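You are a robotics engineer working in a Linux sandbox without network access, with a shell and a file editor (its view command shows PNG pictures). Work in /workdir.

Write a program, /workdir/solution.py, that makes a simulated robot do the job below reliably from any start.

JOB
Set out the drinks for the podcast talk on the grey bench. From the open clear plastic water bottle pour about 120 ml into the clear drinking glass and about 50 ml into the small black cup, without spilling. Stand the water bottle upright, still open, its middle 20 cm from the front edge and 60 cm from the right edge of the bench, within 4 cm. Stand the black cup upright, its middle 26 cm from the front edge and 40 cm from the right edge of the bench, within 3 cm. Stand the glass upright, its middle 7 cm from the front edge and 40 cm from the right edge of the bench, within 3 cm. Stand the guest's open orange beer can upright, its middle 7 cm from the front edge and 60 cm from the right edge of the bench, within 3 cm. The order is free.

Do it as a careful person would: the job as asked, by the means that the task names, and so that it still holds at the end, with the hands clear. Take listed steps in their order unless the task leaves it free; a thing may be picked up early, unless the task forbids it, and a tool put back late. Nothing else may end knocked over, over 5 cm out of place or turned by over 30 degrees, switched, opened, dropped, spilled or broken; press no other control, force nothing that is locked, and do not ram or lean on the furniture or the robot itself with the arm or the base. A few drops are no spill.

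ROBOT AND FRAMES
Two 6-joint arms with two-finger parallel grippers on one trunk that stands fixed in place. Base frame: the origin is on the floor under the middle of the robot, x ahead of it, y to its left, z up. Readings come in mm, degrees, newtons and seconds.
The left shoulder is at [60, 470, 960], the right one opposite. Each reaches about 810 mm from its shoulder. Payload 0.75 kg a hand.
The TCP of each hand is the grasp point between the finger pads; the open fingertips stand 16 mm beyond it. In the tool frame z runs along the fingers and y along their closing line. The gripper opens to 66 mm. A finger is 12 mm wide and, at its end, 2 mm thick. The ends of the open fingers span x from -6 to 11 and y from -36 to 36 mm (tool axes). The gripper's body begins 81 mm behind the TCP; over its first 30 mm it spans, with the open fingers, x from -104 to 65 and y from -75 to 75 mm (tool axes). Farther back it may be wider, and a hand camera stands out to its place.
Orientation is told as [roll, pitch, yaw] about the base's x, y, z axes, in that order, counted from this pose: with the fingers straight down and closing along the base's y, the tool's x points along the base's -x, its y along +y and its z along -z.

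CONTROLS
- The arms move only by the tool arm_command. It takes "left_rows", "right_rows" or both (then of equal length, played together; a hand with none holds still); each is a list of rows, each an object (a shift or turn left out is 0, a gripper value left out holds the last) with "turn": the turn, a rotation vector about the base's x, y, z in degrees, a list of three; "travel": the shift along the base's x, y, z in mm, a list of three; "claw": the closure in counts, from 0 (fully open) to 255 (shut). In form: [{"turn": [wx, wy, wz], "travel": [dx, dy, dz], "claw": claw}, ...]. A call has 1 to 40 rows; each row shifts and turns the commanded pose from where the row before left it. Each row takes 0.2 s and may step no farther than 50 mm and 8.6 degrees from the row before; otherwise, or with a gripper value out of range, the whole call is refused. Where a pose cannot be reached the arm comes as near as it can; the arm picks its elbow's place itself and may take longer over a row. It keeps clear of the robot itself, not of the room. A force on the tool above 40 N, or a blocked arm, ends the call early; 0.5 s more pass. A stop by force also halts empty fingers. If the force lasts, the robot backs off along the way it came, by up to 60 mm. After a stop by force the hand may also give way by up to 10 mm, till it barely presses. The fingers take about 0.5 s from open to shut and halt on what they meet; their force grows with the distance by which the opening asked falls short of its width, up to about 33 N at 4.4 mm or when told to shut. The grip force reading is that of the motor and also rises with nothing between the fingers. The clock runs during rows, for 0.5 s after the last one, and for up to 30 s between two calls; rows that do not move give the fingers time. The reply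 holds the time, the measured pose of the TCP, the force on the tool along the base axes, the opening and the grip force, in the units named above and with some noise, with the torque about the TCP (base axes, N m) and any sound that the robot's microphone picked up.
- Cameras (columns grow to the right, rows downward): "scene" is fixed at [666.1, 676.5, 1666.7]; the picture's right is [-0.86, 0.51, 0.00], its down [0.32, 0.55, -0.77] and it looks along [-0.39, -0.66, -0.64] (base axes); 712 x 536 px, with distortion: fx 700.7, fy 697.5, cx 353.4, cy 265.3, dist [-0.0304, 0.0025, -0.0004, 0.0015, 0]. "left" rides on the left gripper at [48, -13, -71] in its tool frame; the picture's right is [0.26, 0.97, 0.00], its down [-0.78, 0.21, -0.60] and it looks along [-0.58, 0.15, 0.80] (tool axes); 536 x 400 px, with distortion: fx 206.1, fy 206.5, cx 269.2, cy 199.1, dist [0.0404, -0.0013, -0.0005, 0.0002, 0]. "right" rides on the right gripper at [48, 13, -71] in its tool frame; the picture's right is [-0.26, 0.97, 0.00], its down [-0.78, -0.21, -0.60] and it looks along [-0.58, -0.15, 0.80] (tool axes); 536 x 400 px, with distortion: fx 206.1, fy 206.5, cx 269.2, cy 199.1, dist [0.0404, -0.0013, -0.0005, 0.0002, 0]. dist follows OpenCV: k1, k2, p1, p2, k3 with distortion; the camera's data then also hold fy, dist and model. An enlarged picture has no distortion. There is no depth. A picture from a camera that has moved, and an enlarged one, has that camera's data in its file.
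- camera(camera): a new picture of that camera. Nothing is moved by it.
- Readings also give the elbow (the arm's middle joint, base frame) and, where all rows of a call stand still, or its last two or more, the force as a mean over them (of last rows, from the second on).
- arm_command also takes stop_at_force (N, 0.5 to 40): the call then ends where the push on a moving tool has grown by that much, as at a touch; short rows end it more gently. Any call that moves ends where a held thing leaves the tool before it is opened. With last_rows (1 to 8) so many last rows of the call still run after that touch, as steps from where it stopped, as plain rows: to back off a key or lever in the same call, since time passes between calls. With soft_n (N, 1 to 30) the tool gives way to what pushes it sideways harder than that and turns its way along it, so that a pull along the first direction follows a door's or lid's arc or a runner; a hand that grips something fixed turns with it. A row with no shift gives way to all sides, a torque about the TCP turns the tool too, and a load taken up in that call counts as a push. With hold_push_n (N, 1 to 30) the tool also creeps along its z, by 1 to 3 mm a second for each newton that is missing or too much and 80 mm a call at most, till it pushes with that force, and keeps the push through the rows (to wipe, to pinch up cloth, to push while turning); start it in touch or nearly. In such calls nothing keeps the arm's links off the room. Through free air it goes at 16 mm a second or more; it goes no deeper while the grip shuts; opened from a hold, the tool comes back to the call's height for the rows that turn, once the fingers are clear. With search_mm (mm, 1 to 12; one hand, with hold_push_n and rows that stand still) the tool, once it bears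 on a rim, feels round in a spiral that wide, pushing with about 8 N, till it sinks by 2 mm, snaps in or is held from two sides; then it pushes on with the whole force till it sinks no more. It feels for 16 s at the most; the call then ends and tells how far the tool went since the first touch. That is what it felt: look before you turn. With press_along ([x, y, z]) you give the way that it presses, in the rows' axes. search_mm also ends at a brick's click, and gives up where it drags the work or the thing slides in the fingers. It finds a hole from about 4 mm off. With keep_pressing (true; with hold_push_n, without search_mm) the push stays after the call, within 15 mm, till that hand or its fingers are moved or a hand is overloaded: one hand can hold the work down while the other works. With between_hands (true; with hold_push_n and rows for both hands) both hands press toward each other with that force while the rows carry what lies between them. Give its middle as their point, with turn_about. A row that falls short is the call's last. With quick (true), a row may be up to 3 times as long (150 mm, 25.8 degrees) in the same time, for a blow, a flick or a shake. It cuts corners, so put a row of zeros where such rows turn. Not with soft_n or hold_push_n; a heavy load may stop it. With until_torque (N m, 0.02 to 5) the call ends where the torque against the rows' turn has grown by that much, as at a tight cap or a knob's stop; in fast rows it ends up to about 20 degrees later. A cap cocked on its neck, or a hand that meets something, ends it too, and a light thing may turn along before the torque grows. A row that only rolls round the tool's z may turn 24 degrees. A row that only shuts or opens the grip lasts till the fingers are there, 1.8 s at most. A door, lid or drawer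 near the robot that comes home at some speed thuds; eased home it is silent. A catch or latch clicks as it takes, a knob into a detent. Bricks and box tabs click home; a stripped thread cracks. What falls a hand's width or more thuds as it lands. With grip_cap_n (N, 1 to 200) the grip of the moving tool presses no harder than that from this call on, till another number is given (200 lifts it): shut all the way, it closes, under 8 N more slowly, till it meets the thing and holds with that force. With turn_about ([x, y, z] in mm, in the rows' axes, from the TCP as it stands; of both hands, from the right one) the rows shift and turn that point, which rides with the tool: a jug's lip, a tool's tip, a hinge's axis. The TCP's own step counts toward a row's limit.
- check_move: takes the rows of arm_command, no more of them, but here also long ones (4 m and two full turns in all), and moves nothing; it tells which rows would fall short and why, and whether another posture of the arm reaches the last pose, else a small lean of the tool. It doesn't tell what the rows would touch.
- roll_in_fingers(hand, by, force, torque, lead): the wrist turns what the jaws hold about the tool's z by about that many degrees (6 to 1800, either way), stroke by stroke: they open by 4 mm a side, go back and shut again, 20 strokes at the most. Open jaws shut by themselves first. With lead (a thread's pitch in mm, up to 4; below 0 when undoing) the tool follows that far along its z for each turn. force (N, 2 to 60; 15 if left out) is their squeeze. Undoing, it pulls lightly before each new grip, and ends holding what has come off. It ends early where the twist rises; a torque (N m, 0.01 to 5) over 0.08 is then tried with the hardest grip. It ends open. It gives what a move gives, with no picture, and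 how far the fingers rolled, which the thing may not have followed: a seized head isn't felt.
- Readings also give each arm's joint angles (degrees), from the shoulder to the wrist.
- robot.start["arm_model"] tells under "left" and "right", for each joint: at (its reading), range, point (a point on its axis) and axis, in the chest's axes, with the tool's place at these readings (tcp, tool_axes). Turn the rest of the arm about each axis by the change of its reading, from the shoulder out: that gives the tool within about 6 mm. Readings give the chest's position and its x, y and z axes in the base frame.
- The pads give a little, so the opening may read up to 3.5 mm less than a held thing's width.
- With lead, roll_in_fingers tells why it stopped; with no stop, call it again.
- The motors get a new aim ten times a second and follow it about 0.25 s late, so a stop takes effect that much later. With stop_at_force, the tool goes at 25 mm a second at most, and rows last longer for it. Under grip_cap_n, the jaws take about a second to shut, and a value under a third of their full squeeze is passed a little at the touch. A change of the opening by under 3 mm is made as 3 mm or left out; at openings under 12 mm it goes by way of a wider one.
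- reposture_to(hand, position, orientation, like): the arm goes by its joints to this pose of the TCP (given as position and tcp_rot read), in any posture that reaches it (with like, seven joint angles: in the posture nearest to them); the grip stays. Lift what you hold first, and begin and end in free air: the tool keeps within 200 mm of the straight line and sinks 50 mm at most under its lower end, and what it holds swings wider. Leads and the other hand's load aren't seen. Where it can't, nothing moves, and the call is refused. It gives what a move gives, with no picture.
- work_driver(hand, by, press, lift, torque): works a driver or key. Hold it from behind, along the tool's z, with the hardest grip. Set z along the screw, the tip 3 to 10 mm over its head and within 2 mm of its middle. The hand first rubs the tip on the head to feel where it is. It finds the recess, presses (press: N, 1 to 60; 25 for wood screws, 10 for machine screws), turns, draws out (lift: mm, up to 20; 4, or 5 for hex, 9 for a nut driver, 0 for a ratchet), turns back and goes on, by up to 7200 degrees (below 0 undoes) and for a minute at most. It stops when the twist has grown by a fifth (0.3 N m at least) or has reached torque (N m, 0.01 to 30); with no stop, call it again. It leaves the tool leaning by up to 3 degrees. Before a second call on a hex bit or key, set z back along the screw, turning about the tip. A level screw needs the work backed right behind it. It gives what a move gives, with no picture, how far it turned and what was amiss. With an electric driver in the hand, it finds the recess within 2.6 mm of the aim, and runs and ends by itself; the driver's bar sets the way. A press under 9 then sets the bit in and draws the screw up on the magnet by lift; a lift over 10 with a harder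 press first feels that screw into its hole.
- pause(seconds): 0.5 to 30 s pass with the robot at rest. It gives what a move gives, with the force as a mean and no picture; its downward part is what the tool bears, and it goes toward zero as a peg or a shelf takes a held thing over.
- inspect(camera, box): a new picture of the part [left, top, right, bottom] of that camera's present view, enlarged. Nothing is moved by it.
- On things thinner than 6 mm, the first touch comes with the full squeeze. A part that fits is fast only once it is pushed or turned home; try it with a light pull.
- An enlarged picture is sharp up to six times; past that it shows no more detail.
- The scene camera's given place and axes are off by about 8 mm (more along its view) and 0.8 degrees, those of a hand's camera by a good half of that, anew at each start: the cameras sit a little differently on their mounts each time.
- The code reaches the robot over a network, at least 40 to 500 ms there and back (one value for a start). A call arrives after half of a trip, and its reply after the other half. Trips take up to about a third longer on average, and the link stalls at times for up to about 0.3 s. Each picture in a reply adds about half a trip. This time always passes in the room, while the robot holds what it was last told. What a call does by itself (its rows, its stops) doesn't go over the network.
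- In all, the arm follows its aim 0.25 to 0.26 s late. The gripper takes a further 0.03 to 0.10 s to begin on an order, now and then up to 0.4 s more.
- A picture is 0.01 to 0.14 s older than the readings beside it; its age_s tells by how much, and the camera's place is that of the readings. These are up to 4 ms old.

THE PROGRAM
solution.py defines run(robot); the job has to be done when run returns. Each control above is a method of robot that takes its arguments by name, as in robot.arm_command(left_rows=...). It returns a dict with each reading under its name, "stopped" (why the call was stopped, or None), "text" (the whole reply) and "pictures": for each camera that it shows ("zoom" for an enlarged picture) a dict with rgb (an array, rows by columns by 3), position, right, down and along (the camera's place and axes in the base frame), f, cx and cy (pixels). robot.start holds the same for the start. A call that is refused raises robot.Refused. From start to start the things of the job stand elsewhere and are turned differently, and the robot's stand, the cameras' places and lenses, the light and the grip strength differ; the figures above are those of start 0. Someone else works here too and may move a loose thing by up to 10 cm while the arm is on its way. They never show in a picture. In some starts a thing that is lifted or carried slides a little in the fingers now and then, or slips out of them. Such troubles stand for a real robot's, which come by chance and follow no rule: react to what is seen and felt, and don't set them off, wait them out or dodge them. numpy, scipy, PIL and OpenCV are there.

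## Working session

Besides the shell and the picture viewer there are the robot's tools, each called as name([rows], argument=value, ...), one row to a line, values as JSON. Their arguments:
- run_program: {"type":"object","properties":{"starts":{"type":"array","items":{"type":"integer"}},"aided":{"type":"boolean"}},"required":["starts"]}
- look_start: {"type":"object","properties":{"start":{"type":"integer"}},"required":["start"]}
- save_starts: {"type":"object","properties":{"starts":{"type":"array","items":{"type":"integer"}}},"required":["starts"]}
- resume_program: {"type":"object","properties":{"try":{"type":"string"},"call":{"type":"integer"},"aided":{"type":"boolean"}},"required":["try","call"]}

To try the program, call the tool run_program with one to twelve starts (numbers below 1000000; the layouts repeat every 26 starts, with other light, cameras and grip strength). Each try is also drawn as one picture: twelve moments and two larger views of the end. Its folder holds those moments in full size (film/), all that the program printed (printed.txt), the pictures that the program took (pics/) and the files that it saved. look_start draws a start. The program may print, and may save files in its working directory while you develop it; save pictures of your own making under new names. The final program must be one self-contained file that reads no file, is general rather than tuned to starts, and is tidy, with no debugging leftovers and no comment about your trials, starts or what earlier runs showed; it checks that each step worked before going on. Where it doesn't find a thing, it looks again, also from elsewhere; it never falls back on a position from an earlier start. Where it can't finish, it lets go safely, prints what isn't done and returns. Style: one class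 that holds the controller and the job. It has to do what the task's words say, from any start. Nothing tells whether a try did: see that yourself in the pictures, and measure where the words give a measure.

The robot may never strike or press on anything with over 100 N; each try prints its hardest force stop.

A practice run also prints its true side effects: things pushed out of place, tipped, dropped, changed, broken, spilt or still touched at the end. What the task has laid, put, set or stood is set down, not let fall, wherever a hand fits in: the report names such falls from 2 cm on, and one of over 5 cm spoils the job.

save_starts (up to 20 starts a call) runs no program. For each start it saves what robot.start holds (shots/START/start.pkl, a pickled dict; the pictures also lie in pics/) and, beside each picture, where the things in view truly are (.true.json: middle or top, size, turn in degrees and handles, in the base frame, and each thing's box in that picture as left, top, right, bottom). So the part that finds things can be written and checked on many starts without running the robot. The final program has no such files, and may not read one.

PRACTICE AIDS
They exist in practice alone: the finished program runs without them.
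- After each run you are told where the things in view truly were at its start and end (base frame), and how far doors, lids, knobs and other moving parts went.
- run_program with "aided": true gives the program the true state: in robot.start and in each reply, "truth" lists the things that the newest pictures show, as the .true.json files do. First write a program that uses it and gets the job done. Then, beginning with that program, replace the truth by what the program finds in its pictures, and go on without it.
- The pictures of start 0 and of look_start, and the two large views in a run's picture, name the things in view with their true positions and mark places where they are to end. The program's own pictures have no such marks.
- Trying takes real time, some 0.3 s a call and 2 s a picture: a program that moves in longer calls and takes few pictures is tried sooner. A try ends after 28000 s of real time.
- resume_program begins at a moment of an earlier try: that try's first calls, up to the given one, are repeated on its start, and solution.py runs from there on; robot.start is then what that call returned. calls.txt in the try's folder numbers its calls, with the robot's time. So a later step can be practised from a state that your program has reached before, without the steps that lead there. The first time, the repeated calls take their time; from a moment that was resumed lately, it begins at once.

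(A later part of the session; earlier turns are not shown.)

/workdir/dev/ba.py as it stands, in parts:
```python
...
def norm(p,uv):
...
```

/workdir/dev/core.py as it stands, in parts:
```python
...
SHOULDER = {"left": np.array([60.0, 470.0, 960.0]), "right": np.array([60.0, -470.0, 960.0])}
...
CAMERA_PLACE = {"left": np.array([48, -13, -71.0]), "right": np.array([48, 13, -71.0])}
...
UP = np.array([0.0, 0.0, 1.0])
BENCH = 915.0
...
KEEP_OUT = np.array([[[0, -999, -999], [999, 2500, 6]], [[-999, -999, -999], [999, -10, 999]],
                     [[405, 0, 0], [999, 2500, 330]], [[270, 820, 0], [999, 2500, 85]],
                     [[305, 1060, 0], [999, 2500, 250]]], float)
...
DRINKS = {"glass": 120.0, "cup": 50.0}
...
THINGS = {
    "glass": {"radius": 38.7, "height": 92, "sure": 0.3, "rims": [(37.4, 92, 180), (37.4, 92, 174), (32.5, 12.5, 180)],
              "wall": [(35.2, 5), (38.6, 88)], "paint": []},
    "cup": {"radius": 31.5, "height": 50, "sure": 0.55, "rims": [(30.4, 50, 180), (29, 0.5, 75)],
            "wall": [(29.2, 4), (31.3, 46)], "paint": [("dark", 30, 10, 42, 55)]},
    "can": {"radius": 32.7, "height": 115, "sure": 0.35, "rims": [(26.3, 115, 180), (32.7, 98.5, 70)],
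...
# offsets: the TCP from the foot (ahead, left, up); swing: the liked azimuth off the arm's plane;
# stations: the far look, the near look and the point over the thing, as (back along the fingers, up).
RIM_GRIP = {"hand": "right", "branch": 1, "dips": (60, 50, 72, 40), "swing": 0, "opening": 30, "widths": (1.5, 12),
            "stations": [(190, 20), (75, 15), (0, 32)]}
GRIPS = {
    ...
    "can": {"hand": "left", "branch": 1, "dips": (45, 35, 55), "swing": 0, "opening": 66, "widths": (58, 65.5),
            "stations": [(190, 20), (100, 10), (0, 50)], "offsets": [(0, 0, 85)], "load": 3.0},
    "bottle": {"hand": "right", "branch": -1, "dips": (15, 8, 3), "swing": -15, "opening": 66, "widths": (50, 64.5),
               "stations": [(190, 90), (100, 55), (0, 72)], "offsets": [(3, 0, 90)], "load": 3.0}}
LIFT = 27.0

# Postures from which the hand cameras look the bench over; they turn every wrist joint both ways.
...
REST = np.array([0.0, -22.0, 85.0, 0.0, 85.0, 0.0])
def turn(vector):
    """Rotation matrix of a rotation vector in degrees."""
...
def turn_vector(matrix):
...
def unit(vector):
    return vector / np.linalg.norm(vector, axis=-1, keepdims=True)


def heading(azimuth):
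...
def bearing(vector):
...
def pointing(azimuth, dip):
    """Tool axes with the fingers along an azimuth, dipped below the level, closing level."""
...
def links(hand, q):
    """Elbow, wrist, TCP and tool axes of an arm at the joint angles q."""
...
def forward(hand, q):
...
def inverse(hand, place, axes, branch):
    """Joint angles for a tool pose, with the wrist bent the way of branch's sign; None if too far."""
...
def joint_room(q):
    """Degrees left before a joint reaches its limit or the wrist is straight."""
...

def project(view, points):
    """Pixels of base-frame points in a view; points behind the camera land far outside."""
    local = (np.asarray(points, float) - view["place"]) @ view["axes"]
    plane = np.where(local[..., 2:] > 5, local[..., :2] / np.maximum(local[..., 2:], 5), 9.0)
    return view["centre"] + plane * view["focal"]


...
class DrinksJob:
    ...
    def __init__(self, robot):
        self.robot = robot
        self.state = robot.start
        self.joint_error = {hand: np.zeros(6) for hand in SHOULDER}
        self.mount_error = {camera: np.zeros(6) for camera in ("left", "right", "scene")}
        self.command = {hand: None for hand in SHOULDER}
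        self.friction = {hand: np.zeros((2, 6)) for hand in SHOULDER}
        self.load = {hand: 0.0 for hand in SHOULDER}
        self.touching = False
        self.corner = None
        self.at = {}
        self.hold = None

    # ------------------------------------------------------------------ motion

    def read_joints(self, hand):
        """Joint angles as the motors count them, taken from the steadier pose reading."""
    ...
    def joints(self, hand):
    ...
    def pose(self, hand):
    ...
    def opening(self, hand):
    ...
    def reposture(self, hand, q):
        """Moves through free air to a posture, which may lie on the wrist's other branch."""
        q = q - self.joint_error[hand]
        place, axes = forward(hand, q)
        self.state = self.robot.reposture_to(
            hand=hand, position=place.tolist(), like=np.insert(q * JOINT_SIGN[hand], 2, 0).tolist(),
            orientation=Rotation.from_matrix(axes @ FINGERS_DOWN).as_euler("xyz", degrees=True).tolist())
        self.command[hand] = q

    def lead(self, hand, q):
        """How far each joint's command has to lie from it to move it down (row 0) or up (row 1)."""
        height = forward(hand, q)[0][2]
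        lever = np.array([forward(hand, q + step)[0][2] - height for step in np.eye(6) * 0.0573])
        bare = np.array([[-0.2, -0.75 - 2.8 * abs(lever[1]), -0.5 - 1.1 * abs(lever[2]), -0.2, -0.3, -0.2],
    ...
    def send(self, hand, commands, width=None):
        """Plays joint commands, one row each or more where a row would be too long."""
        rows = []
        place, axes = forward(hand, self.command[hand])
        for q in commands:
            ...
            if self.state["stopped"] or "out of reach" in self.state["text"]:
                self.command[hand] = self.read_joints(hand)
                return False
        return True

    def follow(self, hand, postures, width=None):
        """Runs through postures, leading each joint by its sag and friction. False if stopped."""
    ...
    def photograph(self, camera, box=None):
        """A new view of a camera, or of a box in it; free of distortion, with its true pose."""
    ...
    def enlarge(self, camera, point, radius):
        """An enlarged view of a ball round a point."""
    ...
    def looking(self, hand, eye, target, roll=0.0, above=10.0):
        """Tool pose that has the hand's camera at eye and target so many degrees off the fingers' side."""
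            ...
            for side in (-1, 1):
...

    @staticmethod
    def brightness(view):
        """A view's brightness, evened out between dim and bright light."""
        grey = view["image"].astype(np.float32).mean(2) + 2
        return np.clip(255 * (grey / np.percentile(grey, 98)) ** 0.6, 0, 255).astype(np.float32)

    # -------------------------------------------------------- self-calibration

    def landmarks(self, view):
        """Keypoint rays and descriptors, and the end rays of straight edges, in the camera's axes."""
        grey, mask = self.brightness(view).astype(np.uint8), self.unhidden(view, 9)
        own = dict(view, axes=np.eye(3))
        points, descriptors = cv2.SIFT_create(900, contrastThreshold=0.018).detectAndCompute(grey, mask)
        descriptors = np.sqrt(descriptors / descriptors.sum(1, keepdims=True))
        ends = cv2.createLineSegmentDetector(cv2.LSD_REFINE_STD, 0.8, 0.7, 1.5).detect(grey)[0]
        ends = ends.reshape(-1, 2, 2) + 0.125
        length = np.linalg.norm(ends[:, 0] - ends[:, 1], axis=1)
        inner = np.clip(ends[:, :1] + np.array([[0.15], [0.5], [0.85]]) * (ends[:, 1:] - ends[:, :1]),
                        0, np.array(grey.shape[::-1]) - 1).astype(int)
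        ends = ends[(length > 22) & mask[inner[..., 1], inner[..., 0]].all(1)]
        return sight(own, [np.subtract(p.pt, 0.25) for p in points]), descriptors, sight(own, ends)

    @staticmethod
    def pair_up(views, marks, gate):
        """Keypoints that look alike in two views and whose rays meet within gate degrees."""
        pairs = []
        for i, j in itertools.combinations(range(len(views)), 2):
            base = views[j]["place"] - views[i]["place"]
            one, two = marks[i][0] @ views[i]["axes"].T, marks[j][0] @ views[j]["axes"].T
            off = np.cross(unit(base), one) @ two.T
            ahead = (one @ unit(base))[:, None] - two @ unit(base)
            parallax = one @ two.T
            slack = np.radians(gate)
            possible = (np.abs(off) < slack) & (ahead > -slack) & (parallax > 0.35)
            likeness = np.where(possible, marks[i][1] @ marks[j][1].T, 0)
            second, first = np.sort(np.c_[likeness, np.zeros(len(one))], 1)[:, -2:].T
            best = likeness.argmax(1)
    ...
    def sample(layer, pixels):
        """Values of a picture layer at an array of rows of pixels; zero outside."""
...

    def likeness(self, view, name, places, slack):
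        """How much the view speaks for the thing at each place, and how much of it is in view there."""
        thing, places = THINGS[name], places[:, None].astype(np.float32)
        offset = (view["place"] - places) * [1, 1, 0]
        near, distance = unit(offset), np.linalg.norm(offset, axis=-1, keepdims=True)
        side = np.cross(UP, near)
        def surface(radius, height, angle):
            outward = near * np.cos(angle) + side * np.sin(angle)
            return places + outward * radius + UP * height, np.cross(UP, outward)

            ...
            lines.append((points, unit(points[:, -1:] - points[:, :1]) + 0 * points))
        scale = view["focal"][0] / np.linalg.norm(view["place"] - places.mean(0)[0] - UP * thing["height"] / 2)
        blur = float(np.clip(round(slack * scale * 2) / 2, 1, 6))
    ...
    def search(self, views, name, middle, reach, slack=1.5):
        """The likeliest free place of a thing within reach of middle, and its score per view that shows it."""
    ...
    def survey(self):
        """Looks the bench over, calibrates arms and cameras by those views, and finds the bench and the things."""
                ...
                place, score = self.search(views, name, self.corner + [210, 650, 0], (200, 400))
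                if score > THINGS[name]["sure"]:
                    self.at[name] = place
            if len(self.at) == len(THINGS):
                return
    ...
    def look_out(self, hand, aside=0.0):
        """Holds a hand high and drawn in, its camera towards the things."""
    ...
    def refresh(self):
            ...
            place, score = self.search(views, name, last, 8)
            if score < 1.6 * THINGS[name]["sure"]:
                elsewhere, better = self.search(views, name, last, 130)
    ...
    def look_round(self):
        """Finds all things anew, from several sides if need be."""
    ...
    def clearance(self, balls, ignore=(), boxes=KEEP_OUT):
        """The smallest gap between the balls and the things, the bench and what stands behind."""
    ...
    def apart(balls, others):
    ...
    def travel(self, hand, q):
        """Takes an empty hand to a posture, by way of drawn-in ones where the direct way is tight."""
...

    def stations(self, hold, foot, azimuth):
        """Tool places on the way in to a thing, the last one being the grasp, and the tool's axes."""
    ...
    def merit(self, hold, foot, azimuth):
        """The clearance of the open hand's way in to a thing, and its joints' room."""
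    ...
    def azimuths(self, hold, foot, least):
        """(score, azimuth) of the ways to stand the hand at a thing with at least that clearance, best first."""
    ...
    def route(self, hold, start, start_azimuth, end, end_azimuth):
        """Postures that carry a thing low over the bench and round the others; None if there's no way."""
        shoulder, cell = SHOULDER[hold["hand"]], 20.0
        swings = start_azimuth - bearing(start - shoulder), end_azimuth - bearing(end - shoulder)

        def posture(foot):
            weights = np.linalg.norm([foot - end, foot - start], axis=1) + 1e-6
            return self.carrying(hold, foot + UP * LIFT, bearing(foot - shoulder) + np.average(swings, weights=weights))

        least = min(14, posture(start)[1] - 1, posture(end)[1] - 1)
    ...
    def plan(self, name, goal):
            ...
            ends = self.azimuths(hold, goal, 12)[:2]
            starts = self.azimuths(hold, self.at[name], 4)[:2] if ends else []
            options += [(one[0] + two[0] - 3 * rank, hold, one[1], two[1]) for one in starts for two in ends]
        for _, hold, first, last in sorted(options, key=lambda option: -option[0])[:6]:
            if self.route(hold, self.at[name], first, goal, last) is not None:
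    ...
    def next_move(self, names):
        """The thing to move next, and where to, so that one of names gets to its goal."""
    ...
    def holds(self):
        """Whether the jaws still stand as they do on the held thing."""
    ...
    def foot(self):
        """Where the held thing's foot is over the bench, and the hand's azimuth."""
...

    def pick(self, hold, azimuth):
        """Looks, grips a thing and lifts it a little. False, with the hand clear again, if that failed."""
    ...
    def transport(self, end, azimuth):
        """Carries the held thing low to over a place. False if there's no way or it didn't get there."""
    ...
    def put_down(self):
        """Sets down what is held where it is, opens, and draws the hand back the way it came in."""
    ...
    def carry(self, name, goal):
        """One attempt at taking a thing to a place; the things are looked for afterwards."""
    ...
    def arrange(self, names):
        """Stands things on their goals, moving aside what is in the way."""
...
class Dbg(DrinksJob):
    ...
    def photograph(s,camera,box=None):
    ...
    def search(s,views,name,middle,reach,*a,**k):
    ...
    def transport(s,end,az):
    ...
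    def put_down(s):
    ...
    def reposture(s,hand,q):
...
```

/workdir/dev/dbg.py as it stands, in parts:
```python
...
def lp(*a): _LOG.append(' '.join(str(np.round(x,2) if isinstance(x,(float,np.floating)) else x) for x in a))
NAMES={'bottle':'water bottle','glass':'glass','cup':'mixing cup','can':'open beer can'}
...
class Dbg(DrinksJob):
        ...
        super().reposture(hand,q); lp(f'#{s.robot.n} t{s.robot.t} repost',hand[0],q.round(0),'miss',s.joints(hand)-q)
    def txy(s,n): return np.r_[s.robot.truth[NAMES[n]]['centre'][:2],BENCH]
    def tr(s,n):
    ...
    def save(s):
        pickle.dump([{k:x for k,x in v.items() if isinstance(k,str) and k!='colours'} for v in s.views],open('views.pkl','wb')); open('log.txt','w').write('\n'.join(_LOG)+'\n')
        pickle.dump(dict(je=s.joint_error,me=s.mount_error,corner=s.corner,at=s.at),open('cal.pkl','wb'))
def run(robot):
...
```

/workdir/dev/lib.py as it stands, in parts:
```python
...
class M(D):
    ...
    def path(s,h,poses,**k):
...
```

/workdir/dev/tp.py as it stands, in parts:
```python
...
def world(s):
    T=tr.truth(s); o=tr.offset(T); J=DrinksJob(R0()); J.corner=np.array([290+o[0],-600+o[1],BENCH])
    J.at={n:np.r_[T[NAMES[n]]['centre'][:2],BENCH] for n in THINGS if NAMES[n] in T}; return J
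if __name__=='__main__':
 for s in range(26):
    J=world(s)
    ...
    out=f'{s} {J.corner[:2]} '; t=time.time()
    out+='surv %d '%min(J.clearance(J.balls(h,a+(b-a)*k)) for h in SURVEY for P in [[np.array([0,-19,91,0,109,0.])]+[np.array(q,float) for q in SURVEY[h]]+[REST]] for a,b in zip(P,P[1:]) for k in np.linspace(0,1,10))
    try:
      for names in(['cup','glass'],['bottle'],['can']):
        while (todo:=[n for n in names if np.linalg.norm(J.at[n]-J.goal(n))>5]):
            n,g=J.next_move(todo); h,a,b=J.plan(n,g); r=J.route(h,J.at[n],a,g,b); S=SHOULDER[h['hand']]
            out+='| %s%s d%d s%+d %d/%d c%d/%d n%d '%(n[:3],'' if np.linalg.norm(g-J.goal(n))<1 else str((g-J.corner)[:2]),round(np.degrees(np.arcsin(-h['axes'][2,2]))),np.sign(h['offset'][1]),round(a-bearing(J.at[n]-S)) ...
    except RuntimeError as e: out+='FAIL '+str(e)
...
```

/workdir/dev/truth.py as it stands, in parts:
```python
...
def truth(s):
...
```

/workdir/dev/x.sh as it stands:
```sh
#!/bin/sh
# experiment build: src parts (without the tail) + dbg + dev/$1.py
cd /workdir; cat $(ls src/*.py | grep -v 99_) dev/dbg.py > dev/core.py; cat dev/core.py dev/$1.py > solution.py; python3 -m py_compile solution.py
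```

View /workdir/dev/m0.png

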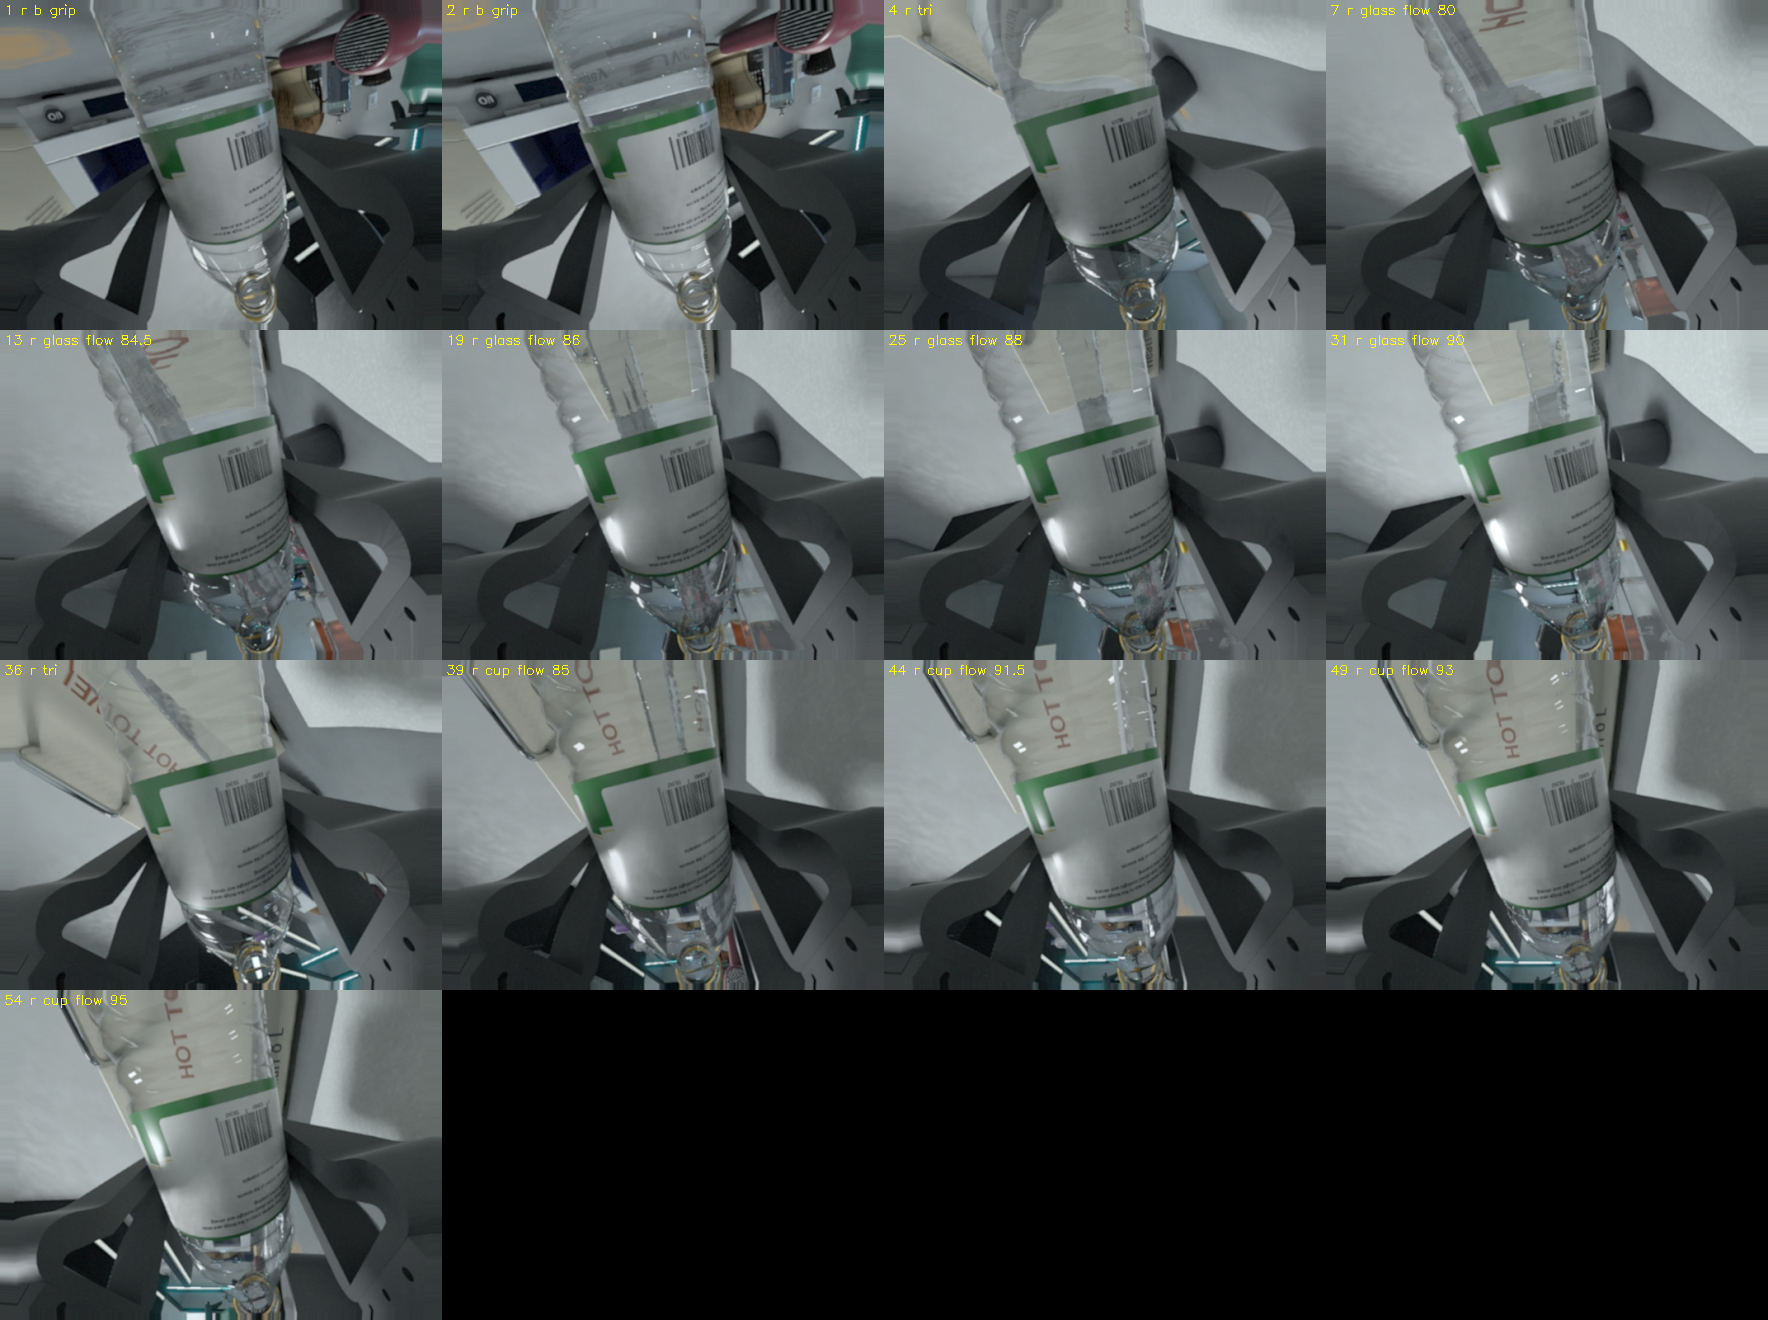

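```bash
cd /workdir && cp -r src /tmp/src_bak1 && python3 - <<'EOF'
import re
def sub(f,a,b,n=1):
    s=open('src/'+f).read(); assert s.count(a)>=1,(f,a); open('src/'+f,'w').write(s.replace(a,b) if n==0 else s.replace(a,b,n))
# head
sub('00_head.py','return vector / np.linalg.norm(vector, axis=-1, keepdims=True)','return vector / (np.linalg.norm(vector, axis=-1, keepdims=True) + 1e-12)')
sub('00_head.py','''# stations: the far look, the near look and the point over the thing, as (back along the fingers, up).''',
'''# stations: the far look, the near look and the point over the thing, as (back along the fingers, up);
# bend: with a straighter elbow, friction reads as an overload when the arm draws the load in.''')
sub('00_head.py','''            "stations": [(190, 20), (75, 15), (0, 32)]}''','''            "stations": [(190, 20), (75, 15), (0, 32)], "bend": 50}''')
sub('00_head.py','''"offsets": [(0, 0, 85)], "load": 3.0}''','''"offsets": [(0, 0, 85)], "load": 3.0, "bend": 55}''')
sub('00_head.py','''"dips": (15, 8, 3), "swing": -15''','''"dips": (10, 3), "swing": -15''')
sub('00_head.py','''"offsets": [(3, 0, 90)], "load": 3.0}}
LIFT = 27.0
''','''"offsets": [(3, 0, 90)], "load": 3.5, "bend": 72}}
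LIFT = 27.0

# Insides, as heights and the radii there.
BORES = {"glass": ([12.5, 92], [32.3, 36]), "cup": ([3, 50], [27, 29.4]),
         "bottle": ([2, 10, 135, 150, 170, 190, 212.5], [26, 30.7, 30.7, 26.2, 18.2, 11.8, 10.8])}
# How water shows against a vessel's far wall: the weights of log red, green and blue, the least
# step in that tint, and the angle from above at which it is best seen.
WATER = {"glass": {"tint": (-1, 0, 1), "step": 0.018, "elevations": (20, 24, 16)},
         "cup": {"tint": (0.4, 0.3, 0.3), "step": 0.2, "elevations": (42, 39, 36)}}
''')
sub('00_head.py','''def project(view, points):''','''def content(name, level):
    """What an upright vessel holds up to a level."""
    heights = np.linspace(BORES[name][0][0], level, 50)
    return np.pi * np.mean(np.interp(heights, *BORES[name]) ** 2) * (level - heights[0]) / 1000


def retained(tilt):
    """What the bottle can hold at a tilt."""
    heights = np.arange(BORES["bottle"][0][0], BORES["bottle"][0][-1] + 0.1, 0.5)
    radii = np.interp(heights, *BORES["bottle"])
    cosine, sine = np.cos(np.radians(tilt)), np.sin(np.radians(tilt))
    weir = (heights * cosine - radii * sine)[heights > 135].max()
    dry = np.clip((heights * cosine - weir) / (radii * sine + 1e-9), -1, 1)
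    return np.sum(radii ** 2 * (np.arccos(dry) - dry * np.sqrt(1 - dry ** 2))) * 0.5 / 1000


def project(view, points):''')
sub('00_head.py','''        self.hold = None
''','''        self.hold = None
        self.poured = {name: 0.0 for name in DRINKS}
        self.dry_tilt = 40.0
''')
# motion
sub('10_motion.py','''        self.command[hand] = q

    def lead''','''        self.command[hand] = q
        if self.state["stopped"]:
            self.command[hand] = self.read_joints(hand)
            raise RuntimeError(f"the {hand} arm was {self.state['stopped']}")

    def lead''')
sub('10_motion.py','''                self.command[hand] = self.read_joints(hand)
                return False''','''                self.reposture(hand, self.joints(hand) + self.lead(hand, self.joints(hand)).mean(0))
                return False''')
# likeness with frames
sub('40_find.py','''    def likeness(self, view, name, places, slack):
        """How much the view speaks for the thing at each place, and how much of it is in view there."""
        thing, places = THINGS[name], places[:, None].astype(np.float32)
        offset = (view["place"] - places) * [1, 1, 0]
''','''    def likeness(self, view, name, places, slack, frames=np.eye(3)):
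        """How much the view speaks for the thing at each place (turned by frames), and how much of it is in view."""
        thing, places, to_base = THINGS[name], places[:, None], np.swapaxes(frames, -1, -2)
        offset = (view["place"] - places) @ frames * [1, 1, 0]
''')
sub('40_find.py','return places + outward * radius + UP * height, np.cross(UP, outward)','return places + (outward * radius + UP * height) @ to_base, np.cross(UP, outward) @ to_base')
sub('40_find.py','''        scale = view["focal"][0] / np.linalg.norm(view["place"] - places.mean(0)[0] - UP * thing["height"] / 2)''',
'''        scale = view["focal"][0] / np.linalg.norm(view["place"] - lines[0][0].mean((0, 1)))''')
sub('40_find.py','''                if score > THINGS[name]["sure"]:
                    self.at[name] = place
            if len''','''                if score > 0.6 * THINGS[name]["sure"]:
                    self.at[name] = place
            if len''')
sub('40_find.py','score < 1.6 * THINGS','score < 1.3 * THINGS')
# plan
s=open('src/50_plan.py').read()
a=s.index('    @staticmethod\n    def holding'); b=s.index('    def stations')
s=s[:a]+'''    @staticmethod
    def holding(hold, foot, azimuth, tip=np.zeros(3)):
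        """Tool pose for a held thing with its foot at a place, tipped by a rotation vector."""
        frame = turn(tip) @ turn([0, 0, azimuth])
        return foot + frame @ hold["offset"], frame @ hold["axes"]

    def carrying(self, hold, foot, azimuth, tip=np.zeros(3), ignore=()):
        """The posture for a held thing's pose, and the clearance of the arm and the thing there."""
        name, hand = hold["name"], hold["hand"]
        q = inverse(hand, *self.holding(hold, foot, azimuth, tip), hold["branch"])
        if joint_room(q) < 4:
            return None, -np.inf
        spine = np.linspace(0, THINGS[name]["height"] - 20, 7)[:, None] * turn(tip)[:, 2]
        body = np.c_[foot + spine, np.full(7, THINGS[name]["radius"])]
        return q, min(self.clearance(self.balls(hand, q, hold["widths"][1]), [name]),
                      self.clearance(body, [name, *ignore], KEEP_OUT[1:]))

    def swung(self, hold, start, azimuth, foot):
        """The azimuth with which waist and wrist alone bring a far thing from start to a nearer foot.

        None where the elbow is bent enough to draw the thing in, or where foot is no nearer.
        """
        hand = hold["hand"]
        q = self.carrying(hold, start + UP * LIFT, azimuth)[0]
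        if q is None or q[2] >= hold["bend"]:
            return None
        wrist = links(hand, q)[1]
        arm, reach, before, after = (np.hypot(*side[:2]) for side in (
            wrist - SHOULDER[hand], start - wrist, start - SHOULDER[hand], foot - SHOULDER[hand]))
        if after > before:
            return None
        swing = np.degrees(np.arccos(np.clip((after ** 2 + reach ** 2 - arm ** 2) / (2 * after * reach), -1, 1)))
        side = np.sign(bearing(start - wrist) - bearing(start - SHOULDER[hand]))
        return azimuth + bearing(foot - SHOULDER[hand]) + side * swing - bearing(start - wrist)

'''+s[b:]
s=s.replace('''            return self.carrying(hold, foot + UP * LIFT, bearing(foot - shoulder) + np.average(swings, weights=weights))
''','''            azimuth = self.swung(hold, start, start_azimuth, foot) if far else None
            if azimuth is None:
                azimuth = bearing(foot - shoulder) + (swings[0] if far else np.average(swings, weights=weights))
            return self.carrying(hold, foot + UP * LIFT, azimuth)
''').replace('''        swings = start_azimuth - bearing(start - shoulder), end_azimuth - bearing(end - shoulder)
''','''        swings = start_azimuth - bearing(start - shoulder), end_azimuth - bearing(end - shoulder)
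        far = self.swung(hold, start, start_azimuth, end) is not None
''')
s=s.replace('''            starts = self.azimuths(hold, self.at[name], 4)[:2] if ends else []
            options += [(one[0] + two[0] - 3 * rank, hold, one[1], two[1]) for one in starts for two in ends]
''','''            for score, first in self.azimuths(hold, self.at[name], 4)[:3] if ends else []:
                last = self.swung(hold, self.at[name], first, goal)
                if last is None:
                    options += [(score + end[0] - 3 * rank, hold, first, end[1]) for end in ends]
                elif name == "bottle" and self.merit(hold, goal, last)[0] >= 12:
                    options.append((score - 3 * rank, hold, first, last))
''')
open('src/50_plan.py','w').write(s)
EOF
cat > src/70_pour.py <<'EOF'

    # ----------------------------------------------------------------- pouring

    def tipped(self, name, stance, tilt):
        """The bottle's foot, azimuth and tip for a tilt on the way from beside a vessel to over it."""
        azimuth, toward = stance[0], heading(sum(stance))
        tip = np.cross(UP, toward) * tilt
        cosine, sine = max(np.cos(np.radians(tilt)), 0), np.sin(np.radians(tilt))
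        height = max(THINGS[name]["height"] + 16 + 45 * cosine, LIFT + 212.5 * cosine + 16 * sine)
        lip = self.at[name] + UP * height - toward * np.interp(tilt, [0, 40], [114, 4])
        return lip - turn(tip) @ (UP * 212.5 + toward * 10.8), azimuth, tip

    def stances(self, hold, name):
        """The (azimuth, turn from it to the vessel) from which the bottle can pour into a vessel, best first."""
        found = []
        for swing, side in itertools.product(range(-50, 31, 10), (90, 75, 60)):
            stance = bearing(self.at[name] - SHOULDER["right"]) + swing, side
            postures, clearances = zip(*(self.carrying(hold, *self.tipped(name, stance, tilt), ignore=[name])
                                         for tilt in range(0, 106, 7)))
            if min(clearances) >= 12 and np.abs(np.diff(postures, axis=0)).max() < 25:
                room = min(joint_room(q) for q in postures)
                found.append((min(*clearances, 30) + min(room, 20) - 0.1 * abs(swing + 12), stance))
        return [stance for _, stance in sorted(found, reverse=True)]

    def vantage(self, name, stance):
        """A posture from which the left camera sees the water in a vessel, clear of the pouring arm."""
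        busy = np.vstack([self.balls("right", self.carrying(self.hold, *self.tipped(name, stance, tilt))[0])
                          for tilt in range(0, 106, 21)])
        target, options = self.at[name] + UP * 0.8 * THINGS[name]["height"], []
        for (rank, elevation), distance, aside, roll, branch in itertools.product(
                enumerate(WATER[name]["elevations"]), range(260, 521, 40), (0, -15, 15), (0, -60, 60, -120, 120), (1, -1)):
            ray = heading(bearing(SHOULDER["left"] - target) + aside) + UP * np.tan(np.radians(elevation))
            eye = target + unit(ray) * distance
            q = inverse("left", *self.looking("left", eye, target, roll, 27), branch)
            if joint_room(q) > 10 and q[2] > 35:
                balls = self.balls("left", q)
                room = min(self.clearance(balls), self.apart(balls, busy) - 30)
                if room > 25 and self.clearance(np.linspace(np.r_[target, 40], np.r_[eye, 10], 12), [name], KEEP_OUT[1:]) > 0:
                    options.append((min(room, 50) - 10 * rank - distance / 10 - np.abs(q[3:] - REST[3:]).sum() / 20, q))
        if not options:
            raise RuntimeError(f"there is no place from which to watch the {name}")
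        return max(options, key=lambda option: option[0])[1]

    def water_edge(self, view, name, place):
        """Heights in a vessel, and how strongly the far edge of a water surface shows at each."""
        bore = BORES[name]
        heights = np.arange(bore[0][0], bore[0][1], 0.25)
        outward = np.array([heading(bearing(place - view["place"]) + angle) for angle in range(-50, 51)])
        wall = place + np.interp(heights, *bore)[:, None, None] * outward + heights[:, None, None] * UP
        tint = np.log(view["image"].astype(np.float32) + 4) @ np.float32(WATER[name]["tint"])
        unrolled = cv2.blur(self.sample(tint, project(view, wall)), (9, 1))
        steps = cv2.filter2D(unrolled, -1, np.r_[np.ones(6), 0, -np.ones(6)][:, None] / 6, borderType=cv2.BORDER_REPLICATE)
        if name == "cup":
            at_rim = wall - place + (view["place"] - wall) * (
                (BENCH + bore[0][1] - wall[..., 2:]) / (view["place"][2] - wall[..., 2:]))
            steps[(np.hypot(at_rim[..., 0], at_rim[..., 1]) > bore[1][1] - 3.5) & (at_rim @ outward[50] < 0)] = np.nan
        steps[(np.isfinite(steps).sum(1) < 30) | (heights > bore[0][1] - 3)] = 0
        return heights, np.nanpercentile(steps, 35, axis=1)

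    def watch(self, name):
        """The left camera's view of a vessel, and where the vessel stands in that view; None if it is gone."""
        height = THINGS[name]["height"]
        view = self.enlarge("left", self.at[name] + UP * height / 2, 0.35 * height + 40)
        place, score = self.search([view], name, self.at[name], 28, slack=0.4)
        there = score > 0.7 * THINGS[name]["sure"] and np.linalg.norm(place - self.at[name]) < 22
        return view, place if there else None

    def tilt(self, stance):
        """How far the held bottle is tipped towards the vessel."""
        axis = self.pose("right")[1] @ self.hold["axes"][2]
        return np.degrees(np.arctan2(axis @ heading(sum(stance)), axis[2]))

    def tip_to(self, name, stance, tilt, step):
        """Tips the bottle, so many degrees a row. False if it was stopped or lost."""
        now = self.tilt(stance)
        tilts = np.linspace(now, tilt, int(abs(tilt - now) / step) + 3)[1:]
        postures = [self.carrying(self.hold, *self.tipped(name, stance, angle))[0] for angle in tilts]
        if any(q is None for q in postures):
            raise RuntimeError("the wrist can't tip the bottle far enough")
        return self.follow("right", postures) and self.holds()

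    def dose(self, name, stance):
        """Tips the bottle bit by bit until the level in a vessel says that it has its drink."""
        view, place = self.watch(name)
        if place is None:
            return
        along = unit((place - view["place"]) * [1, 1, 0])
        self.at[name] = place + along * (along @ (self.at[name] - place))
        before = self.water_edge(view, name, place)[1].clip(0, None)
        tilt, tilts = self.dry_tilt, np.arange(30.0, 104.0)
        retention = np.array([retained(angle) for angle in tilts])
        if not self.tip_to(name, stance, max(40, tilt - 12), 3):
            return
        while self.poured[name] < DRINKS[name] - 4:
            self.fit_hold(["right", "left"])
            if not self.tip_to(name, stance, tilt, 1.5 if tilt - self.tilt(stance) > 6 else 0.3):
                return
            self.state = self.robot.pause(seconds=2.0)
            view, place = self.watch(name)
            if place is None:
                return
            heights, steps = self.water_edge(view, name, place)
            if (steps - before).max() > WATER[name]["step"]:
                self.poured[name] = max(self.poured[name], content(name, heights[(steps - before).argmax()]))
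            tilt = self.tilt(stance)
            self.dry_tilt = max(self.dry_tilt, tilt - 3)
            if tilt > 101 and self.poured[name] < DRINKS[name] - 4:
                raise RuntimeError("the bottle is empty")
            sip = np.clip(0.75 * (DRINKS[name] - self.poured[name]), 5, 25)
            tilt = min(tilt + 6, np.interp(sip - retained(tilt), -retention, tilts))

    def pour(self, name):
        """Takes the held bottle to a vessel, pours, and rights it again. False if that was cut short."""
        for stance in self.stances(self.hold, name)[:5]:
            beside = self.tipped(name, stance, 0)[0] - UP * LIFT
            if self.route(self.hold, *self.foot(), beside, stance[0]) is not None:
                break
        else:
            raise RuntimeError(f"there is no room to pour into the {name}")
        if not self.transport(beside, stance[0]):
            return False
        self.travel("left", self.vantage(name, stance))
        try:
            self.dose(name, stance)
        finally:
            if self.holds():
                self.tip_to(name, stance, 0, 3)
        self.look_out("left")
        return self.poured[name] >= DRINKS[name] - 4 and self.holds()

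    def unserved(self):
        return [name for name in DRINKS if self.poured[name] < DRINKS[name] - 4]

    def serve(self):
        """One attempt at fetching the bottle, pouring what is still wanted and standing it on its place."""
        goal = self.goal("bottle")
        plan = self.plan("bottle", goal)
        if plan is None or self.swung(plan[0], self.at["bottle"], plan[1], goal) is not None:
            self.carry(*self.next_move(["bottle"]))
            return
        hold, first, last = plan
        if self.pick(hold, first):
            all(self.pour(name) for name in self.unserved())
            if self.holds():
                self.transport(goal, last)
                self.fit_hold(["right"])
            self.put_down()
        self.look_round()
EOF
python3 - <<'EOF'
s=open('/workdir/src/60_carry.py').read()
s=s.replace('''    def pick(self''','''    def fit_hold(self, cameras):
        """Sees how the held thing has slid and swayed in the fingers, and corrects the hold by that."""
        hold, name = self.hold, self.hold["name"]
        tcp, tool = self.pose(hold["hand"])
        frame = tool @ hold["axes"].T
        top = tcp + frame @ (UP * (THINGS[name]["height"] - 15) - hold["offset"])
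        views = [self.photograph(camera) if camera == hold["hand"] else self.enlarge(camera, top, 60) for camera in cameras]

        def poses(changes):
            frames = frame @ Rotation.from_rotvec(np.c_[changes[:, 2:], np.zeros(len(changes))], degrees=True).as_matrix()
            return tcp - frames @ hold["offset"] + (frames @ (changes[:, [0, 0, 1]] * [1, 0, 1])[..., None])[..., 0], frames

        best = np.zeros(4)
        for reach, slack in (((6, 30, 0, 0), 1.2), ((0, 0, 10, 10), 1.2), ((3, 3, 0, 0), 0.4), ((0, 0, 2, 2), 0.4)):
            spans = [np.linspace(-half, half, 31 if half else 1) for half in reach]
            changes = best + np.stack(np.meshgrid(*spans), -1).reshape(-1, 4)
            places, frames = poses(changes)
            score = sum(self.likeness(view, name, places, slack, frames)[0] for view in views)
            best = changes[(score - 0.002 * np.abs(changes).sum(1)).argmax()]
        (foot,), (frame,) = poses(best[None])
        self.hold = {**hold, "offset": (tcp - foot) @ frame, "axes": frame.T @ tool}

    def pick(self''')
open('/workdir/src/60_carry.py','w').write(s)
EOF
cat > dev/e18.py <<'EOF'
def body(d):
    d.tag='survey'; d.survey(); d.tag='look'; d.look_round()
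    d.arrange(['cup','glass'])
    for _ in range(4):
        if d.unserved(): d.serve()
    d.arrange(['bottle']); d.arrange(list(THINGS))
    print({n:(d.at[n]-d.goal(n))[:2].round() for n in d.at},d.poured)
EOF
sh dev/x.sh e18; python3 - <<'EOF'
import sys; sys.path.insert(0,'/workdir/dev')
from core import *
print([(t,round(retained(t))) for t in (0,30,40,50,60,70,75,80,83,85,88,89,91,95,99,100,103)], content('glass',47),content('cup',24))
EOF
```

```text
[(0, 484), (30, 481), (40, 480), (50, 479), (60, 474), (70, 447), (75, 414), (80, 345), (83, 283), (85, 238), (88, 171), (89, 149), (91, 107), (95, 44), (99, 15), (100, 12), (103, 5)] 118.79217545720324 50.03032971056558
```

```bash
cd /workdir && python3 - <<'EOF'
s=open('dev/dbg.py').read()
s=s.replace('''    def txy(s,n)''','''    def fit_hold(s,c):
        t=s.tag; s.tag='fit'; super().fit_hold(c); s.tag=t; h=s.hold; p,R=s.pose(h['hand']); F=R@h['axes'].T; T=s.robot.truth.get(NAMES[h['name']]); H=THINGS[h['name']]['height']
        lp('   fit',c,'v',len(s.views)-1,'off',h['offset'],'lean',turn_vector(h['axes']@pointing(0,10).T),'mid err',(p+F@(UP*H/2-h['offset'])-T['centre']) if T else None,'tilt %.1f'%np.degrees(np.arccos(F[2,2])),T and T['tilt'])
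    def tip_to(s,name,st,t,step):
        r=super().tip_to(name,st,t,step); p,R=s.pose('right'); F=R@s.hold['axes'].T; lip=p+F@(UP*212.5-s.hold['offset']); lip=lip+turn(s.tipped(name,st,t)[2])@heading(sum(st))*10.8-s.at[name]
        lp(f'#{s.robot.n} t{s.robot.t} tip',name,'%.1f -> %.1f'%(t,s.tilt(st)),r,'lip',np.array([lip@heading(sum(st)),lip@heading(sum(st)+90),lip[2]]),'poured %.0f'%s.poured[name],'R %.0f'%retained(s.tilt(st)),'w',s.opening('right')); return r
    def water_edge(s,v,n,p):
        h,S=super().water_edge(v,n,p); k=S.argmax(); v['vessel']=(n,p); lp('   water v',len(s.views)-1,'h %.2f step %.3f second %.3f ml %.0f'%(h[k],S[k],S[np.abs(h-h[k])>3].max(),content(n,h[k]))); return h,S
    def watch(s,n): s.tag='watch '+n; return super().watch(n)
    def vantage(s,n,st):
        q=super().vantage(n,st); lp('POUR',n,'stance',np.array(st),'swing %.0f'%(st[0]-bearing(s.at[n]-SHOULDER['right'])),'vantage',q); return q
    def txy(s,n)''')
s=s.replace("corner=s.corner,at=s.at)","corner=s.corner,at=s.at,hold=s.hold,poured=s.poured)")
open('dev/dbg.py','w').write(s)
s=open('dev/tp.py').read()
s=s.replace("      for names in(['cup','glass'],['bottle'],['can']):\n","""      for names in(['cup','glass'],'pour',['bottle'],['can']):
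        if names=='pour':
          while True:
            g=J.goal('bottle'); plan=J.plan('bottle',g)
            if plan is None or J.swung(plan[0],J.at['bottle'],plan[1],g) is not None:
                n,g=J.next_move(['bottle']); h,a,b=J.plan(n,g); r=J.route(h,J.at[n],a,g,b); S=SHOULDER[h['hand']]
                out+='| PRE %s%s d%d %d/%d q3 %d-%d '%(n[:3],(g-J.corner)[:2],round(np.degrees(np.arcsin(-h['axes'][2,2]))),round(a-bearing(J.at[n]-S)),round(b-bearing(g-S)),min(q[2] for q in r),max(q[2] for q in r)); J.at[n]=g; continue
            h,a,b=plan; J.hold=h; f=J.at.pop('bottle'); out+='| B d%d q3 %d'%(round(np.degrees(np.arcsin(-h['axes'][2,2]))),J.carrying(h,f+UP*LIFT,a)[0][2])
            for n in DRINKS:
                S=J.stances(h,n)
                for k,st in enumerate(S[:5]):
                    e=J.tipped(n,st,0)[0]-UP*LIFT
                    if J.route(h,f,a,e,st[0]): break
                else: raise RuntimeError('no stance %s %d'%(n,len(S)))
                f,a=e,st[0]; q=J.vantage(n,st); p,R=forward('left',q); eye=p+R@CAMERA_PLACE['left']-J.at[n]-UP*.8*THINGS[n]['height']
                out+=' %s #%d/%d %d/%d v%d/%d'%(n[0],k,len(S),round(st[0]-bearing(J.at[n]-SHOULDER['right'])),st[1],np.linalg.norm(eye),round(np.degrees(np.arcsin(unit(eye)[2]))))
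            if not J.route(h,f,a,g,b): raise RuntimeError('no way back')
            J.at['bottle']=g; break
          continue
""").replace("for s in range(26):","for s in (map(int,sys.argv[1:]) if sys.argv[1:] else range(26)):").replace("    out+='surv","    _='surv").replace("'| %s%s d%d s%+d %d/%d c%d/%d n%d '","'| %s%s d%d s%+d %d/%d q%d '").replace("J.merit(h,J.at[n],a)[0],J.merit(h,g,b)[0],len(r))","min(q[2] for q in r))").replace("    o=tr.offset(T)","    o=tr.offset(T)").replace("o=tr.offset(T);","o=np.nan_to_num(tr.offset(T)) if s!=9 else np.array([50,-100]);")
open('dev/tp.py','w').write(s)
EOF
sh dev/x.sh e18; (python3 dev/tp.py $(seq 0 12) > /tmp/a.txt 2>&1 &  python3 dev/tp.py $(seq 13 25) > /tmp/b.txt 2>&1; wait); cat /tmp/a.txt /tmp/b.txt
```

```text
0 [ 290. -600.] | cup d60 s-1 0/0 q79 | gla d60 s-1 0/0 q65 | PRE bot[200. 600.] d10 -15/-54 q3 57-57 | B d10 q3 90 g #0/9 20/75 v259/20FAIL no stance cup 0 3s
1 [ 290. -700.] | gla d60 s-1 0/0 q64 | cup d60 s+1 0/0 q89 | B d10 q3 89 g #0/6 20/75 v259/20FAIL no stance cup 0 3s
2 [ 240. -700.] | gla d60 s-1 0/0 q90 | cup d60 s+1 0/0 q101 | B d10 q3 108 g #0/4 20/75 v259/20FAIL no stance cup 0 3s
3 [ 290. -700.] | cup d60 s+1 0/0 q91 | gla d60 s-1 0/0 q57 | B d10 q3 84 g #0/6 20/75 v259/20FAIL no stance cup 0 2s
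4 [ 290. -600.] | gla[330. 490.] d50 s-1 0/0 q43 | cup d60 s-1 0/0 q79 | gla d40 s-1 0/10 q61 | PRE gla[105. 400.] d60 0/0 q3 106-111 | PRE bot[200. 600.] d3 -15/-64 q3 43-43 | B d10 q3 90 g #0/9 30/75 v259/20FAIL no stance cup 0 5s
5 [ 290. -600.] | gla[330. 490.] d50 s-1 0/0 q43 | cup d60 s-1 0/0 q79 | gla d40 s-1 0/10 q61 | B d10 q3 86 g #0/9 20/75 v259/20FAIL no stance cup 0 4s
6 [ 240. -650.] | gla d60 s-1 0/0 q79 | cup d60 s-1 30/0 q98 | B d10 q3 92 g #0/4 20/75 v259/20FAIL no stance cup 0 3s
7 [ 340. -650.] | gla[195. 490.] d60 s-1 0/0 q64 | cup d60 s-1 0/0 q72 | gla d60 s-1 0/0 q70 | PRE bot[200. 600.] d10 -25/-47 q3 67-67 | B d10 q3 90 g #0/9 30/75 v259/20FAIL no stance cup 0 4s
8 [ 290. -600.] | cup d60 s-1 0/20 q73 | gla d60 s-1 0/0 q96 | B d10 q3 76 g #0/9 20/75 v259/20FAIL no stance cup 0 2s
9 [ 340. -700.] | gla d60 s-1 0/0 q54 | cup d60 s+1 -50/0 q76 | B d10 q3 88 g #0/9 20/75 v259/20FAIL no stance cup 0 2s
10 [ 290. -600.] | gla[330. 490.] d50 s-1 0/0 q43 | cup d60 s-1 0/0 q79 | gla d40 s-1 0/10 q61 | B d10 q3 74 g #0/9 20/75 v259/20FAIL no stance cup 0 4s
11 [ 240. -650.] | cup d60 s-1 0/0 q98 | gla d60 s-1 0/0 q91 | B d10 q3 104 g #0/4 20/75 v259/20FAIL no stance cup 0 2s
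12 [ 290. -700.] | gla d60 s+1 0/0 q64 | cup d60 s-1 40/0 q91 | B d10 q3 95 g #0/6 20/75 v259/20FAIL no stance cup 0 3s
13 [ 240. -650.] | cup d60 s-1 -10/0 q98 | gla d60 s-1 0/0 q102 | B d10 q3 95 g #0/4 20/75 v259/20FAIL no stance cup 0 3s
14 [ 240. -650.] | cup d60 s-1 0/0 q98 | gla d60 s-1 0/0 q66 | B d10 q3 95 g #2/4 0/75 v259/20FAIL no stance cup 0 3s
15 [ 290. -750.] | gla[150. 580.] d60 s-1 0/-10 q84 | cup d60 s-1 0/0 q95 | gla d60 s+1 0/0 q94 | B d10 q3 111 g #0/6 20/75 v259/20FAIL no stance cup 0 5s
16 [ 240. -650.] | gla d60 s-1 0/0 q103 | cup d60 s+1 -20/10 q96 | B d10 q3 103 g #0/4 20/75 v259/20FAIL no stance cup 0 3s
17 [ 290. -650.] | cup d60 s-1 0/0 q86 | gla d60 s-1 0/0 q65 | B d10 q3 87 g #0/8 20/75 v259/20FAIL no stance cup 0 2s
18 [ 240. -650.] | cup d60 s-1 0/0 q98 | gla d60 s-1 -30/0 q64 | B d10 q3 88 g #0/4 20/75 v259/20FAIL no stance cup 0 2s
19 [ 340. -650.] | gla[195. 490.] d60 s-1 0/0 q70 | cup d60 s-1 0/0 q72 | gla d60 s-1 0/0 q70 | PRE bot[200. 600.] d10 -25/-50 q3 63-63 | B d10 q3 90 g #0/9 30/75 v259/20FAIL no stance cup 0 4s
20 [ 240. -650.] | gla[330. 490.] d60 s+1 0/0 q59 | cup d60 s-1 0/0 q98 | gla d60 s+1 0/0 q59 | B d10 q3 98 g #0/4 20/75 v259/20FAIL no stance cup 0 4s
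21 [ 240. -650.] | cup d60 s-1 0/0 q98 | gla d60 s-1 0/0 q73 | B d10 q3 100 g #0/4 20/75 v259/20FAIL no stance cup 0 2s
22 [ 240. -700.] | gla d60 s-1 0/0 q98 | cup d60 s-1 0/0 q99 | B d10 q3 94 g #0/4 20/75 v259/20FAIL no stance cup 0 3s
23 [ 290. -600.] | cup d60 s-1 0/0 q79 | gla d60 s-1 0/0 q57 | B d10 q3 74 g #0/9 20/75 v259/20FAIL no stance cup 0 2s
24 [ 290. -600.] | gla d60 s-1 0/0 q65 | cup d60 s+1 -40/0 q69 | PRE bot[200. 600.] d10 15/55 q3 57-57 | B d10 q3 90 g #0/9 20/75 v259/20FAIL no stance cup 0 3s
25 [ 290. -600.] | gla d60 s-1 0/0 q65 | cup d60 s+1 0/0 q74 | PRE bot[200. 600.] d10 -25/-46 q3 68-68 | B d10 q3 90 g #0/9 20/75 v259/20FAIL no stance cup 0 3s
```

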